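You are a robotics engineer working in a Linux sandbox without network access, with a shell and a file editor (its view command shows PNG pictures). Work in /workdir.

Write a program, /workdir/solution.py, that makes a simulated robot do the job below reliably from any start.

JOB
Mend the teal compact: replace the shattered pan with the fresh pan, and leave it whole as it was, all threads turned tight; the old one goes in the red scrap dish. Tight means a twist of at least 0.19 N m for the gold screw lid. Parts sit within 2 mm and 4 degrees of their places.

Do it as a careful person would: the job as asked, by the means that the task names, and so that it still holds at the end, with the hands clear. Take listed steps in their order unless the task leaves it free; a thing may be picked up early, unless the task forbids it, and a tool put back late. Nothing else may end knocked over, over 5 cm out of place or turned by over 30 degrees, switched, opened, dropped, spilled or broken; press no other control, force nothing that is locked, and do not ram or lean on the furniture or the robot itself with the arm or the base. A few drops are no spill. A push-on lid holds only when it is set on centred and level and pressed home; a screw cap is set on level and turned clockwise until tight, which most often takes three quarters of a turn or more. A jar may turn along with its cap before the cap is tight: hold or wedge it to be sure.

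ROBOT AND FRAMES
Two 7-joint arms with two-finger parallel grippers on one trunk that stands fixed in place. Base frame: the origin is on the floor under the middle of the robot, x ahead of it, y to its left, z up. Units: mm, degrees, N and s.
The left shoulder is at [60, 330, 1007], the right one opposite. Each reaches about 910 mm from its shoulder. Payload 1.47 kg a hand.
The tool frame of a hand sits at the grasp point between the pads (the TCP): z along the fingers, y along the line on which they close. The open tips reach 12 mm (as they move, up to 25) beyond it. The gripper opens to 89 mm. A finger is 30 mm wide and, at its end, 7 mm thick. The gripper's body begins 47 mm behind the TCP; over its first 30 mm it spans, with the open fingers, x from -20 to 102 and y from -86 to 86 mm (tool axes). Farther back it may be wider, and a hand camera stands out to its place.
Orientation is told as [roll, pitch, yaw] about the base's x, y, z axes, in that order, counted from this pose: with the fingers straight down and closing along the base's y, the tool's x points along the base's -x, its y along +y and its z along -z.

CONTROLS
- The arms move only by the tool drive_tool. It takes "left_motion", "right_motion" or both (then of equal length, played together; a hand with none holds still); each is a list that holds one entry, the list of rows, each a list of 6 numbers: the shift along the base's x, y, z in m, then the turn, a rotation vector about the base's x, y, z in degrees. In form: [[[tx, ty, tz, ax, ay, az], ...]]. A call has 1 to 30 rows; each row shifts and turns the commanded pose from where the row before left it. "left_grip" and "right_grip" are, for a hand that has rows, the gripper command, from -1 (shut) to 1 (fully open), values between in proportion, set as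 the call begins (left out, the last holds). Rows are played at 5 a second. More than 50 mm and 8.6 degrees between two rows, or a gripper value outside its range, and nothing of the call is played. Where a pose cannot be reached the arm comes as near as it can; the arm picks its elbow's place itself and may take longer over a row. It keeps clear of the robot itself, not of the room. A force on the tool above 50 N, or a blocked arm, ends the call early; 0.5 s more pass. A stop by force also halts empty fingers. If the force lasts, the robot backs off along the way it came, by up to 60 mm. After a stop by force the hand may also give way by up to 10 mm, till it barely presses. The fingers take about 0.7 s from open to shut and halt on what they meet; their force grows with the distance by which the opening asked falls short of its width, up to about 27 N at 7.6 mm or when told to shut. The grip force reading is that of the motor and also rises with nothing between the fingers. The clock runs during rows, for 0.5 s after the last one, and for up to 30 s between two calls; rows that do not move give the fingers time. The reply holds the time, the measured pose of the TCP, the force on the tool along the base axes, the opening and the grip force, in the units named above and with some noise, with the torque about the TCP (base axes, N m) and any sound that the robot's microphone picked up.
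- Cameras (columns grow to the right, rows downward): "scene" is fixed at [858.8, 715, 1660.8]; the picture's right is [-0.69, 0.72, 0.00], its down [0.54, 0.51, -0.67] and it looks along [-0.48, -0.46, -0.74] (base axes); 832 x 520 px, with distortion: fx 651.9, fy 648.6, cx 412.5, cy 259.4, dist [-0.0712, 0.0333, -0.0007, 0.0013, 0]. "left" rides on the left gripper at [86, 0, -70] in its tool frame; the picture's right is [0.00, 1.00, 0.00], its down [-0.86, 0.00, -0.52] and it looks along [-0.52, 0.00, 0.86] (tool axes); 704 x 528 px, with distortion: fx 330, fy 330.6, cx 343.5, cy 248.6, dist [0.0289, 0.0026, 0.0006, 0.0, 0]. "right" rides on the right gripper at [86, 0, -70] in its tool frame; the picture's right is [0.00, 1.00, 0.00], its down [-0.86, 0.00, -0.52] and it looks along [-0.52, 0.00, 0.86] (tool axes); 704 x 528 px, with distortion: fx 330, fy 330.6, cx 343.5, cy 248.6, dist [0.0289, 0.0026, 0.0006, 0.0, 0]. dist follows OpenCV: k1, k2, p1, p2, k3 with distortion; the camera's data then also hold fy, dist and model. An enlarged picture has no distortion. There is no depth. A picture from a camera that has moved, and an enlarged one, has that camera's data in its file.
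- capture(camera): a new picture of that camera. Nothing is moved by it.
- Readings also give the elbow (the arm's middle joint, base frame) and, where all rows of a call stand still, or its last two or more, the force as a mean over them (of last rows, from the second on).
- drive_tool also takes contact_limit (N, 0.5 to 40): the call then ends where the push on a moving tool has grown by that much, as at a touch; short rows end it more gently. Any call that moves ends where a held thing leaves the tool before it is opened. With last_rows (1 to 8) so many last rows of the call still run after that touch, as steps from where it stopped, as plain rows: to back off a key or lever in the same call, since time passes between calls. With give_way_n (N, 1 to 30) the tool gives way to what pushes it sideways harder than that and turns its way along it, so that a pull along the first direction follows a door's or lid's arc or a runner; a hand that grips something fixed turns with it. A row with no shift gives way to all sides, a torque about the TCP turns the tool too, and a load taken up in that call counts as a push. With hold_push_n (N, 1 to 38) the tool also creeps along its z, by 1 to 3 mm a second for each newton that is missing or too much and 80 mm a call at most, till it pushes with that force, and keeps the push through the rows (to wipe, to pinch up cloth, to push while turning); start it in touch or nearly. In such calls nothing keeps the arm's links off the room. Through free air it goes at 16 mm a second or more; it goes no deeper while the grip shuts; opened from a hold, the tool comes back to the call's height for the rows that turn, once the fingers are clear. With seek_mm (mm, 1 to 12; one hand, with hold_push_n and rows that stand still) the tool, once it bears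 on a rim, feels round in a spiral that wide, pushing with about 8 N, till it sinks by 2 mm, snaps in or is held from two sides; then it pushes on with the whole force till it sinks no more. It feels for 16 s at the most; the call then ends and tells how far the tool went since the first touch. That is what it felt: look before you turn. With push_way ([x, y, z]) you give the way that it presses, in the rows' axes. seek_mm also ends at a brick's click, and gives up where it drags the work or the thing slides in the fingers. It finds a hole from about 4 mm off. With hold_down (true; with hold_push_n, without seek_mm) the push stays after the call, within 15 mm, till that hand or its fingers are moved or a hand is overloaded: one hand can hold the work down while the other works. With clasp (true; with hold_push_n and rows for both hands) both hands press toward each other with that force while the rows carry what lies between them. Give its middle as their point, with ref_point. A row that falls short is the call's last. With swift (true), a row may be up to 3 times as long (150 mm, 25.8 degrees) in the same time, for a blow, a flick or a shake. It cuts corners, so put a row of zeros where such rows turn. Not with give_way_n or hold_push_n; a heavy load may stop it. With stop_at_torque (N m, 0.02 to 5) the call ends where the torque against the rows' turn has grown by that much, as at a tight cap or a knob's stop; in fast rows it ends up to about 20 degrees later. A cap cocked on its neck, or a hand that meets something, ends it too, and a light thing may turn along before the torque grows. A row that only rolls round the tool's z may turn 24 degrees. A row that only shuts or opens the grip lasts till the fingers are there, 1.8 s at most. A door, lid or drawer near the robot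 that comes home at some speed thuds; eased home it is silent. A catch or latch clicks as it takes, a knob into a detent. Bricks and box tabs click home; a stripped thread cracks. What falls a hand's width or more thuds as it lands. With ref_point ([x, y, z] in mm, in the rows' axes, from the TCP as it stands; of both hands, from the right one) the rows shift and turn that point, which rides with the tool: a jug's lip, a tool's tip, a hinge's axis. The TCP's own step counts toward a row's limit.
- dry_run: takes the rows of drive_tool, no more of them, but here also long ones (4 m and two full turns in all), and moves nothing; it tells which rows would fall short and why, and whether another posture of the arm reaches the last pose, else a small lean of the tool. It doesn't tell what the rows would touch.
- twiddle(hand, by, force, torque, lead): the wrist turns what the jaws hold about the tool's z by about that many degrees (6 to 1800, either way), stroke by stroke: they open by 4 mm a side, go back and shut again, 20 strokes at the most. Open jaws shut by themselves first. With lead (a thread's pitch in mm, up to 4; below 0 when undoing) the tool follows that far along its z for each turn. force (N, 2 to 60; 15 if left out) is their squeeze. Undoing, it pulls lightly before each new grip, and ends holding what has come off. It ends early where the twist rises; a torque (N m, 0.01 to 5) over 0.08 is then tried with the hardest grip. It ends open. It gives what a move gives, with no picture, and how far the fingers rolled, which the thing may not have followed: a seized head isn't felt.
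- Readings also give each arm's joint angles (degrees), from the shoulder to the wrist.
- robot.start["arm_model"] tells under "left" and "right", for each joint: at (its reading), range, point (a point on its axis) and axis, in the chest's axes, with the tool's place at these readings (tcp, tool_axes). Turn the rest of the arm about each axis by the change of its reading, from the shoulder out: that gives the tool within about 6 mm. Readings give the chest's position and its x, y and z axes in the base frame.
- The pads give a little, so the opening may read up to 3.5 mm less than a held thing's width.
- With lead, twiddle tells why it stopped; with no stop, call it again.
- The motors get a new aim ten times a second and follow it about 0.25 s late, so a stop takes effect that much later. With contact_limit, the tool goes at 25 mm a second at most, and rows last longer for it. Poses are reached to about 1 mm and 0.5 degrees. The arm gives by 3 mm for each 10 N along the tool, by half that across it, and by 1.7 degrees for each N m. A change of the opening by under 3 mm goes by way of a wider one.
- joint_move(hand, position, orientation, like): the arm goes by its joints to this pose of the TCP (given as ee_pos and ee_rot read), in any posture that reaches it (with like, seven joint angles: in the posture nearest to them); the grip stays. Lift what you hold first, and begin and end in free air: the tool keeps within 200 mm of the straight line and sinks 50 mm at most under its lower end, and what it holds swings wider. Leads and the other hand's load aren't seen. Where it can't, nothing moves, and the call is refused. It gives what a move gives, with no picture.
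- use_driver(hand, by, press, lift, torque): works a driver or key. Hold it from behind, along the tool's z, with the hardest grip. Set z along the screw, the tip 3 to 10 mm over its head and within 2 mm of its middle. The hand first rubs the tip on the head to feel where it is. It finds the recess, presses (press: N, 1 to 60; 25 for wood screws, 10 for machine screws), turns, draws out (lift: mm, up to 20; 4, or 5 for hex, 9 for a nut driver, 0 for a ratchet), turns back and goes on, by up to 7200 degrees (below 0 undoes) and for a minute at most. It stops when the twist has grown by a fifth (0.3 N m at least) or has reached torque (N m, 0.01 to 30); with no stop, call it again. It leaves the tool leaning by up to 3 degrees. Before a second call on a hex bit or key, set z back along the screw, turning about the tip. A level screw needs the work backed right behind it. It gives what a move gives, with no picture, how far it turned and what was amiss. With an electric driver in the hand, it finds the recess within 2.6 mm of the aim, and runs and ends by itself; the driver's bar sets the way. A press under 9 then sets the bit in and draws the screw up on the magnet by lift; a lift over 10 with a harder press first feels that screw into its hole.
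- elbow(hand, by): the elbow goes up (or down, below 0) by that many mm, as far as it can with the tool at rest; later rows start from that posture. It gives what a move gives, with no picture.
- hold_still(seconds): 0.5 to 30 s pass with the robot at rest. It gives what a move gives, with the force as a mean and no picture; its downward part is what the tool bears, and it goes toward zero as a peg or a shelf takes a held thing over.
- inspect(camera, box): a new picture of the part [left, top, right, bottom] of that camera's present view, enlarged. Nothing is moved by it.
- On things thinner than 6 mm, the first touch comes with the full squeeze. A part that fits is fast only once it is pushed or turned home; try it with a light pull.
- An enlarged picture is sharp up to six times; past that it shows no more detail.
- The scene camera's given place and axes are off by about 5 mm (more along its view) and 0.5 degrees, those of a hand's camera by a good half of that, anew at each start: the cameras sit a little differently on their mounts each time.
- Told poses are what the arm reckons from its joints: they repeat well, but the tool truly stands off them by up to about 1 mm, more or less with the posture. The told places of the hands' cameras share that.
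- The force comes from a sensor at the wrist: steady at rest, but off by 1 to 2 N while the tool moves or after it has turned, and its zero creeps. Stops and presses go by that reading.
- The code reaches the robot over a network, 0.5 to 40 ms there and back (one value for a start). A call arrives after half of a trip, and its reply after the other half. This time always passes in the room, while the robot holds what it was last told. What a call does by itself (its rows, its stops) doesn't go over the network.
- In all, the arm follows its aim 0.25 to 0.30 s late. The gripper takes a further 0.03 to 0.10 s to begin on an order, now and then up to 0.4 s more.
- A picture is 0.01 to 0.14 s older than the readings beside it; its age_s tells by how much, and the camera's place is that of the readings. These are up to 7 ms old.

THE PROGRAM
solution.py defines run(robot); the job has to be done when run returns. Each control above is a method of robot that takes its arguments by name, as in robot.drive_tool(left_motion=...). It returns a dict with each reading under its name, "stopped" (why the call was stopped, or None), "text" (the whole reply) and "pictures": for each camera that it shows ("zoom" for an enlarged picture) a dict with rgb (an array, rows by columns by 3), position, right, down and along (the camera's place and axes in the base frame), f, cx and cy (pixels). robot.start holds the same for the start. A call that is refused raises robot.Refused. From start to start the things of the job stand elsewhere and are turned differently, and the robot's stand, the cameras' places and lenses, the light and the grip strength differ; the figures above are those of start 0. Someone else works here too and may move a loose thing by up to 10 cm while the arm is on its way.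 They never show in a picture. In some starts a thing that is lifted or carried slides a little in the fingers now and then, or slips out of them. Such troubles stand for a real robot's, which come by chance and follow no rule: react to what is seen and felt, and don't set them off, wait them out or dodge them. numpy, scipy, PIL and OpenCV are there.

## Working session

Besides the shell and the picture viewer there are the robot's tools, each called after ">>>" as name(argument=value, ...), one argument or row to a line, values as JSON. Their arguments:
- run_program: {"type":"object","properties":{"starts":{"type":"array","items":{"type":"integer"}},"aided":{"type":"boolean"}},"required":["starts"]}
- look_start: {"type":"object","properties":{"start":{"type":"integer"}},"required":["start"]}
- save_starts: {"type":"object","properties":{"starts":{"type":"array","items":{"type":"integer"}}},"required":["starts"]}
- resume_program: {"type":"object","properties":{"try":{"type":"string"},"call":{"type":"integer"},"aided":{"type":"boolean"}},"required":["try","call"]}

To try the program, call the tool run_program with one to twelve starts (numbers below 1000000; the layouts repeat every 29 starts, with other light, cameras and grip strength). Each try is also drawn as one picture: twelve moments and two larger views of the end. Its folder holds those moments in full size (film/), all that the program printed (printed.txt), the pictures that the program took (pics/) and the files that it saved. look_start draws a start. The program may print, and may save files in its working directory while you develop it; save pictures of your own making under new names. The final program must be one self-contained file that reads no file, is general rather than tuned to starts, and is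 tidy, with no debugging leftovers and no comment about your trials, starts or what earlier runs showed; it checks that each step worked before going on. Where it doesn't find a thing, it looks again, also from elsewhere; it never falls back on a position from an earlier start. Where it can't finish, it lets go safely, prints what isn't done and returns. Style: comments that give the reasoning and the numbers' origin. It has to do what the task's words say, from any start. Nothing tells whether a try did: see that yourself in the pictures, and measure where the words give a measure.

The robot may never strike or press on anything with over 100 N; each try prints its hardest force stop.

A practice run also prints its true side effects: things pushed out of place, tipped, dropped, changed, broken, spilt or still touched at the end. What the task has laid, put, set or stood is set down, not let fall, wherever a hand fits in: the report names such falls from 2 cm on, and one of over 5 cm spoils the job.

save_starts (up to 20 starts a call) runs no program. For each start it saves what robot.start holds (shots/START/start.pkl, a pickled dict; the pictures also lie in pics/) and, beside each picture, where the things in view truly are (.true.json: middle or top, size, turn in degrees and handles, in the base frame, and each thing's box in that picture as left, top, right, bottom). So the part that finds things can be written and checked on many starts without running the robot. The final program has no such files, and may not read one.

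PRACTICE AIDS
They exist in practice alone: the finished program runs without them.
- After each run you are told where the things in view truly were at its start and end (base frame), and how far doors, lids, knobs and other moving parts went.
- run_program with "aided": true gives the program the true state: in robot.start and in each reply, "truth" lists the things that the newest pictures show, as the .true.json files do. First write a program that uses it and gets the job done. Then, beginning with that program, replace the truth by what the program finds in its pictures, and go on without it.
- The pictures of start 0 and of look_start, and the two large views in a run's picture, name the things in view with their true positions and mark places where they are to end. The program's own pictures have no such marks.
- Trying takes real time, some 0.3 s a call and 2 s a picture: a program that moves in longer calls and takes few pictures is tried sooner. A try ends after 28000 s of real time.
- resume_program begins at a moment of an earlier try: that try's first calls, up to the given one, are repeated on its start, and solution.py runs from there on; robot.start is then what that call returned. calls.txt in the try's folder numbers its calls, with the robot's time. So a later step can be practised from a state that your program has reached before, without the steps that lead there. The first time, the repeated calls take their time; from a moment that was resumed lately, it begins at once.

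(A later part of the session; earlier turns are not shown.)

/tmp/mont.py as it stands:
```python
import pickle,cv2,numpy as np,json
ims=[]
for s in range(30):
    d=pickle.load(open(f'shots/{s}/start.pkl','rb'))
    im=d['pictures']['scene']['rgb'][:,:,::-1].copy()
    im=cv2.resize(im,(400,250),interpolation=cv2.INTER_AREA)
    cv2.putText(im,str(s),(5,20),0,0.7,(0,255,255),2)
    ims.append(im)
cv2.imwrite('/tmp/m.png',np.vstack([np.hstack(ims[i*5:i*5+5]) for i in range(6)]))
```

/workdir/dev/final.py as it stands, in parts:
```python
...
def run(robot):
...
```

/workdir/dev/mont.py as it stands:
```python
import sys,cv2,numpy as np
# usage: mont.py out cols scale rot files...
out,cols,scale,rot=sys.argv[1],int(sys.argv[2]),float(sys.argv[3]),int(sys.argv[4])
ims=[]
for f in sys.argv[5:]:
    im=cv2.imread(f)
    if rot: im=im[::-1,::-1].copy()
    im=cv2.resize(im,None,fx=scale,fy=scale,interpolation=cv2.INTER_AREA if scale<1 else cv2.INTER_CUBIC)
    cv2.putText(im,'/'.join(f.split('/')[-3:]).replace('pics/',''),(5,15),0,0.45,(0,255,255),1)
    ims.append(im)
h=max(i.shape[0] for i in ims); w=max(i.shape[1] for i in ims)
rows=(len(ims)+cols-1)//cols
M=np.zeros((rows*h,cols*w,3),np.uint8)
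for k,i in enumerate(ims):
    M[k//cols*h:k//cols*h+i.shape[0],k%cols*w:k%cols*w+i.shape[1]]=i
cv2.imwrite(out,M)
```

>>> run_program(
  starts=[586214,599873,623540,637189,648922,665407,679951,691238,784516,819347,885602,962771],
)

```text
start 586214: the program ran to its end; ended at 190 s after 158 calls; force stops 0; side effects: none; picture: runs/065_start586214/film.png
truly, at the start (base frame, mm): fresh pan middle [628.0, 65.0, 780.0], turned -90.0 degrees; gold screw lid middle [628.0, -50.0, 786.0], turned -90.0 degrees; shattered pan middle [628.0, -50.0, 784.0], turned -90.0 degrees; scrap dish top [616.0, -175.0, 772.0], turned -90.0 degrees; red scrap dish middle [616.0, -175.0, 776.0], turned -90.0 degrees; small work board middle [588.0, -50.0, 767.0], turned -90.0 degrees; teal compact middle [628.0, -50.0, 775.0], turned -90.0 degrees
truly, at the end (base frame, mm): fresh pan middle [628.0, -50.0, 784.0], turned -92.0 degrees; gold screw lid middle [628.0, -50.0, 786.0], turned 145.0 degrees; shattered pan middle [617.0, -177.0, 777.0], turned -89.0 degrees; scrap dish top [616.0, -175.0, 772.0], turned -90.0 degrees; red scrap dish middle [616.0, -175.0, 776.0], turned -90.0 degrees; small work board middle [588.0, -50.0, 767.0], turned -90.0 degrees; teal compact middle [628.0, -50.0, 775.0], turned -91.0 degrees
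truly, parts that move: palette lid turns from 0 (shut) to 180 (open) degrees: 180 at the start, 180 to 180 on the way, 180 at the end
The compact is mended; its lid was tightened with 0.28 N m.

start 599873: the program ran to its end; ended at 189 s after 159 calls; force stops 0; side effects: none; picture: runs/065_start599873/film.png
truly, at the start (base frame, mm): fresh pan middle [628.0, 65.0, 780.0], turned -90.0 degrees; gold screw lid middle [628.0, -50.0, 786.0], turned -90.0 degrees; shattered pan middle [628.0, -50.0, 784.0], turned -90.0 degrees; scrap dish top [616.0, -175.0, 772.0], turned -90.0 degrees; red scrap dish middle [616.0, -175.0, 776.0], turned -90.0 degrees; small work board middle [588.0, -50.0, 767.0], turned -90.0 degrees; teal compact middle [628.0, -50.0, 775.0], turned -90.0 degrees; peach highlighter pan middle [792.0, -96.0, 771.0], turned -87.0 degrees
truly, at the end (base frame, mm): fresh pan middle [629.0, -50.0, 784.0], turned -93.0 degrees; gold screw lid middle [629.0, -50.0, 786.0], turned 126.0 degrees; shattered pan middle [619.0, -175.0, 777.0], turned -89.0 degrees; scrap dish top [617.0, -175.0, 772.0], turned -90.0 degrees; red scrap dish middle [617.0, -175.0, 776.0], turned -90.0 degrees; small work board middle [589.0, -50.0, 767.0], turned -90.0 degrees; teal compact middle [629.0, -50.0, 775.0], turned -91.0 degrees
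truly, parts that move: palette lid turns from 0 (shut) to 180 (open) degrees: 180 at the start, 180 to 180 on the way, 180 at the end
The compact is mended; its lid was tightened with 0.30 N m.

start 623540: the program ran to its end; ended at 218 s after 181 calls; force stops 0; side effects: none; picture: runs/065_start623540/film.png
truly, at the start (base frame, mm): fresh pan middle [678.0, 115.0, 780.0], turned -90.0 degrees; gold screw lid middle [678.0, 0.0, 786.0], turned -90.0 degrees; shattered pan middle [678.0, 0.0, 784.0], turned -90.0 degrees; scrap dish top [666.0, -125.0, 772.0], turned -90.0 degrees; red scrap dish middle [666.0, -125.0, 776.0], turned -90.0 degrees; small work board middle [638.0, 0.0, 767.0], turned -90.0 degrees; teal compact middle [678.0, 0.0, 775.0], turned -90.0 degrees
truly, at the end (base frame, mm): fresh pan middle [678.0, -1.0, 784.0], turned -90.0 degrees; gold screw lid middle [678.0, 0.0, 786.0], turned 93.0 degrees; shattered pan middle [669.0, -123.0, 777.0], turned -89.0 degrees; scrap dish top [666.0, -125.0, 772.0], turned -90.0 degrees; red scrap dish middle [666.0, -125.0, 776.0], turned -90.0 degrees
truly, parts that move: palette lid turns from 0 (shut) to 180 (open) degrees: 180 at the start, 180 to 180 on the way, 180 at the end
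The compact is mended; its lid was tightened with 0.30 N m.

start 637189: the program ran to its end; ended at 233 s after 183 calls; force stops 0; side effects: none; picture: runs/065_start637189/film.png
truly, at the start (base frame, mm): fresh pan middle [678.0, 65.0, 780.0], turned -90.0 degrees; gold screw lid middle [678.0, -50.0, 786.0], turned -90.0 degrees; shattered pan middle [678.0, -50.0, 784.0], turned -90.0 degrees; scrap dish top [666.0, -175.0, 772.0], turned -90.0 degrees; red scrap dish middle [666.0, -175.0, 776.0], turned -90.0 degrees; small work board middle [638.0, -50.0, 767.0], turned -90.0 degrees; teal compact middle [678.0, -50.0, 775.0], turned -90.0 degrees
truly, at the end (base frame, mm): fresh pan middle [679.0, -50.0, 784.0], turned -90.0 degrees; gold screw lid middle [678.0, -50.0, 786.0], turned 155.0 degrees; shattered pan middle [667.0, -174.0, 777.0], turned -89.0 degrees; scrap dish top [666.0, -175.0, 772.0], turned -90.0 degrees; red scrap dish middle [666.0, -175.0, 776.0], turned -90.0 degrees; small work board middle [638.0, -50.0, 767.0], turned -90.0 degrees; teal compact middle [678.0, -50.0, 775.0], turned -91.0 degrees
truly, parts that move: palette lid turns from 0 (shut) to 180 (open) degrees: 180 at the start, 180 to 180 on the way, 180 at the end
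The compact is mended; its lid was tightened with 0.29 N m.

start 648922: the program ran to its end; ended at 194 s after 161 calls; force stops 0; side effects: none; picture: runs/065_start648922/film.png
truly, at the start (base frame, mm): fresh pan middle [628.0, 65.0, 780.0], turned -90.0 degrees; gold screw lid middle [628.0, -50.0, 786.0], turned -90.0 degrees; shattered pan middle [628.0, -50.0, 784.0], turned -90.0 degrees; scrap dish top [616.0, -175.0, 772.0], turned -90.0 degrees; small work board middle [588.0, -50.0, 767.0], turned -90.0 degrees; teal compact middle [628.0, -50.0, 775.0], turned -90.0 degrees; red scrap dish middle [616.0, -175.0, 776.0], turned -90.0 degrees
truly, at the end (base frame, mm): fresh pan middle [628.0, -51.0, 784.0], turned -95.0 degrees; gold screw lid middle [628.0, -50.0, 786.0], turned 168.0 degrees; shattered pan middle [616.0, -176.0, 777.0], turned -88.0 degrees; scrap dish top [616.0, -175.0, 772.0], turned -90.0 degrees; red scrap dish middle [616.0, -175.0, 776.0], turned -90.0 degrees; small work board middle [588.0, -50.0, 767.0], turned -90.0 degrees; teal compact middle [628.0, -50.0, 775.0], turned -91.0 degrees
truly, parts that move: palette lid turns from 0 (shut) to 180 (open) degrees: 180 at the start, 180 to 180 on the way, 180 at the end
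The compact is mended; its lid was tightened with 0.30 N m.

start 665407: the program ran to its end; ended at 188 s after 159 calls; force stops 0; side effects: none; picture: runs/065_start665407/film.png
truly, at the start (base frame, mm): fresh pan middle [628.0, 65.0, 780.0], turned -90.0 degrees; gold screw lid middle [628.0, -50.0, 786.0], turned -90.0 degrees; shattered pan middle [628.0, -50.0, 784.0], turned -90.0 degrees; scrap dish top [616.0, -175.0, 772.0], turned -90.0 degrees; small work board middle [588.0, -50.0, 767.0], turned -90.0 degrees; red scrap dish middle [616.0, -175.0, 776.0], turned -90.0 degrees; teal compact middle [628.0, -50.0, 775.0], turned -90.0 degrees
truly, at the end (base frame, mm): fresh pan middle [628.0, -51.0, 784.0], turned -91.0 degrees; gold screw lid middle [628.0, -51.0, 786.0], turned 168.0 degrees; shattered pan middle [617.0, -174.0, 777.0], turned -89.0 degrees; scrap dish top [616.0, -175.0, 772.0], turned -90.0 degrees; red scrap dish middle [616.0, -175.0, 776.0], turned -90.0 degrees; small work board middle [588.0, -50.0, 767.0], turned -90.0 degrees; teal compact middle [628.0, -51.0, 775.0], turned -91.0 degrees
truly, parts that move: palette lid turns from 0 (shut) to 180 (open) degrees: 180 at the start, 180 to 180 on the way, 180 at the end
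The compact is mended; its lid was tightened with 0.28 N m.

start 679951: the program ran to its end; ended at 231 s after 182 calls; force stops 0; side effects: none; picture: runs/065_start679951/film.png
truly, at the start (base frame, mm): fresh pan middle [678.0, 115.0, 780.0], turned -90.0 degrees; gold screw lid middle [678.0, 0.0, 786.0], turned -90.0 degrees; shattered pan middle [678.0, 0.0, 784.0], turned -90.0 degrees; scrap dish top [666.0, -125.0, 772.0], turned -90.0 degrees; red scrap dish middle [666.0, -125.0, 776.0], turned -90.0 degrees; small work board middle [638.0, 0.0, 767.0], turned -90.0 degrees; teal compact middle [678.0, 0.0, 775.0], turned -90.0 degrees
truly, at the end (base frame, mm): fresh pan middle [679.0, 0.0, 784.0], turned -91.0 degrees; gold screw lid middle [678.0, 0.0, 786.0], turned 118.0 degrees; shattered pan middle [666.0, -126.0, 777.0], turned -89.0 degrees; scrap dish top [666.0, -125.0, 772.0], turned -90.0 degrees; red scrap dish middle [666.0, -125.0, 776.0], turned -90.0 degrees
truly, parts that move: palette lid turns from 0 (shut) to 180 (open) degrees: 180 at the start, 180 to 180 on the way, 180 at the end
The compact is mended; its lid was tightened with 0.30 N m.

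start 691238: the program ran to its end; ended at 224 s after 181 calls; force stops 0; side effects: none; picture: runs/065_start691238/film.png
truly, at the start (base frame, mm): fresh pan middle [628.0, 165.0, 780.0], turned -90.0 degrees; gold screw lid middle [628.0, 50.0, 786.0], turned -90.0 degrees; shattered pan middle [628.0, 50.0, 784.0], turned -90.0 degrees; scrap dish top [616.0, -75.0, 772.0], turned -90.0 degrees; red scrap dish middle [616.0, -75.0, 776.0], turned -90.0 degrees; small work board middle [588.0, 50.0, 767.0], turned -90.0 degrees; teal compact middle [628.0, 50.0, 775.0], turned -90.0 degrees
truly, at the end (base frame, mm): fresh pan middle [628.0, 50.0, 784.0], turned -92.0 degrees; gold screw lid middle [628.0, 50.0, 786.0], turned 111.0 degrees; shattered pan middle [618.0, -73.0, 777.0], turned -89.0 degrees; scrap dish top [616.0, -75.0, 772.0], turned -90.0 degrees; red scrap dish middle [616.0, -75.0, 776.0], turned -90.0 degrees; small work board middle [588.0, 50.0, 767.0], turned -90.0 degrees; teal compact middle [628.0, 50.0, 775.0], turned -91.0 degrees
truly, parts that move: palette lid turns from 0 (shut) to 180 (open) degrees: 180 at the start, 180 to 180 on the way, 180 at the end
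The compact is mended; its lid was tightened with 0.30 N m.

start 784516: the program ran to its end; ended at 202 s after 162 calls; force stops 0; side effects: none; picture: runs/065_start784516/film.png
truly, at the start (base frame, mm): fresh pan middle [628.0, 65.0, 780.0], turned -90.0 degrees; gold screw lid middle [628.0, -50.0, 786.0], turned -90.0 degrees; shattered pan middle [628.0, -50.0, 784.0], turned -90.0 degrees; scrap dish top [616.0, -175.0, 772.0], turned -90.0 degrees; red scrap dish middle [616.0, -175.0, 776.0], turned -90.0 degrees; small work board middle [588.0, -50.0, 767.0], turned -90.0 degrees; teal compact middle [628.0, -50.0, 775.0], turned -90.0 degrees
truly, at the end (base frame, mm): fresh pan middle [629.0, -50.0, 784.0], turned -92.0 degrees; gold screw lid middle [629.0, -50.0, 786.0], turned 168.0 degrees; shattered pan middle [620.0, -175.0, 777.0], turned -89.0 degrees; scrap dish top [616.0, -175.0, 772.0], turned -90.0 degrees; red scrap dish middle [616.0, -175.0, 776.0], turned -90.0 degrees; small work board middle [589.0, -50.0, 767.0], turned -90.0 degrees; teal compact middle [629.0, -50.0, 775.0], turned -91.0 degrees
truly, parts that move: palette lid turns from 0 (shut) to 180 (open) degrees: 180 at the start, 180 to 180 on the way, 180 at the end
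The compact is mended; its lid was tightened with 0.29 N m.

start 819347: the program ran to its end; ended at 232 s after 183 calls; force stops 0; side effects: none; picture: runs/065_start819347/film.png
truly, at the start (base frame, mm): fresh pan middle [628.0, 115.0, 780.0], turned -90.0 degrees; gold screw lid middle [628.0, 0.0, 786.0], turned -90.0 degrees; shattered pan middle [628.0, 0.0, 784.0], turned -90.0 degrees; scrap dish top [616.0, -125.0, 772.0], turned -90.0 degrees; red scrap dish middle [616.0, -125.0, 776.0], turned -90.0 degrees; small work board middle [588.0, 0.0, 767.0], turned -90.0 degrees; teal compact middle [628.0, 0.0, 775.0], turned -90.0 degrees
truly, at the end (base frame, mm): fresh pan middle [627.0, 0.0, 784.0], turned -90.0 degrees; gold screw lid middle [627.0, 0.0, 786.0], turned 118.0 degrees; shattered pan middle [616.0, -125.0, 777.0], turned -89.0 degrees; scrap dish top [615.0, -125.0, 772.0], turned -90.0 degrees; red scrap dish middle [615.0, -125.0, 776.0], turned -90.0 degrees; small work board middle [587.0, 0.0, 767.0], turned -90.0 degrees
truly, parts that move: palette lid turns from 0 (shut) to 180 (open) degrees: 180 at the start, 180 to 180 on the way, 180 at the end
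The compact is mended; its lid was tightened with 0.31 N m.

start 885602: the program ran to its end; ended at 203 s after 165 calls; force stops 0; side effects: none; picture: runs/065_start885602/film.png
truly, at the start (base frame, mm): fresh pan middle [678.0, 215.0, 780.0], turned -90.0 degrees; gold screw lid middle [678.0, 100.0, 786.0], turned -90.0 degrees; shattered pan middle [678.0, 100.0, 784.0], turned -90.0 degrees; scrap dish top [666.0, -25.0, 772.0], turned -90.0 degrees; red scrap dish middle [666.0, -25.0, 776.0], turned -90.0 degrees
truly, at the end (base frame, mm): fresh pan middle [679.0, 100.0, 784.0], turned -90.0 degrees; gold screw lid middle [679.0, 100.0, 786.0], turned 126.0 degrees; shattered pan middle [669.0, -25.0, 777.0], turned -88.0 degrees; scrap dish top [667.0, -25.0, 772.0], turned -90.0 degrees; small work board middle [639.0, 100.0, 767.0], turned -90.0 degrees; teal compact middle [679.0, 100.0, 775.0], turned -91.0 degrees
truly, parts that move: palette lid turns from 0 (shut) to 180 (open) degrees: 180 at the start, 180 to 180 on the way, 180 at the end
The compact is mended; its lid was tightened with 0.29 N m.

start 962771: the program ran to its end; ended at 196 s after 161 calls; force stops 0; side effects: none; picture: runs/065_start962771/film.png
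truly, at the start (base frame, mm): fresh pan middle [678.0, 215.0, 780.0], turned -90.0 degrees; gold screw lid middle [678.0, 100.0, 786.0], turned -90.0 degrees; shattered pan middle [678.0, 100.0, 784.0], turned -90.0 degrees; scrap dish top [666.0, -25.0, 772.0], turned -90.0 degrees; small work board middle [638.0, 100.0, 767.0], turned -90.0 degrees; teal compact middle [678.0, 100.0, 775.0], turned -90.0 degrees; red scrap dish middle [666.0, -25.0, 776.0], turned -90.0 degrees
truly, at the end (base frame, mm): fresh pan middle [678.0, 100.0, 784.0], turned -91.0 degrees; gold screw lid middle [678.0, 100.0, 786.0], turned 118.0 degrees; shattered pan middle [669.0, -26.0, 777.0], turned -89.0 degrees; scrap dish top [666.0, -25.0, 772.0], turned -90.0 degrees; small work board middle [638.0, 100.0, 767.0], turned -90.0 degrees; teal compact middle [678.0, 100.0, 775.0], turned -91.0 degrees
truly, parts that move: palette lid turns from 0 (shut) to 180 (open) degrees: 180 at the start, 180 to 180 on the way, 180 at the end
The compact is mended; its lid was tightened with 0.29 N m.
```

```bash
cd /workdir && cmp dev/final.py solution.py && grep -n -i "start [0-9]\|trial\|earlier run\|debug\|TODO\|truth\|\.save\|imwrite" solution.py; python3 -m pyflakes solution.py 2>/dev/null; python3 - <<'E'
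import glob,subprocess,json
fs=[]
for d in sorted(glob.glob('runs/065_*')):
    z=sorted(glob.glob(d+'/pics/*_zoom.png')); fs+= [z[-3],z[-1]]
subprocess.run(['python3','dev/mont.py','dev/mend.png','6','0.42','0']+fs)
E
```

```text
(no output)
```

View /workdir/dev/mend.png

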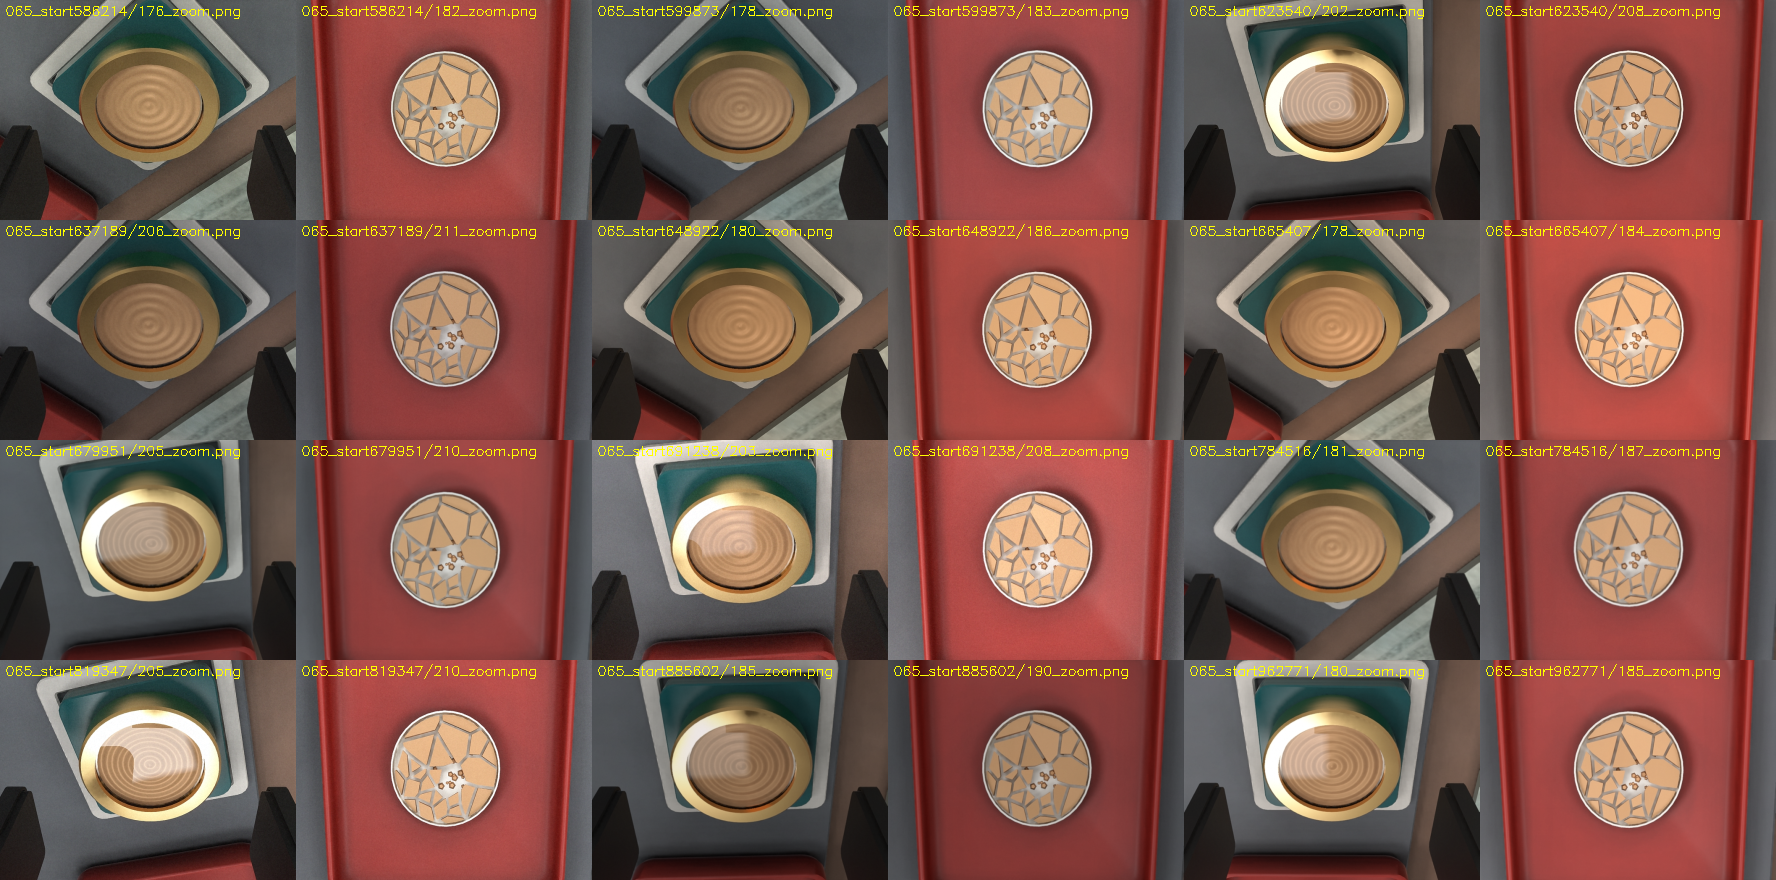

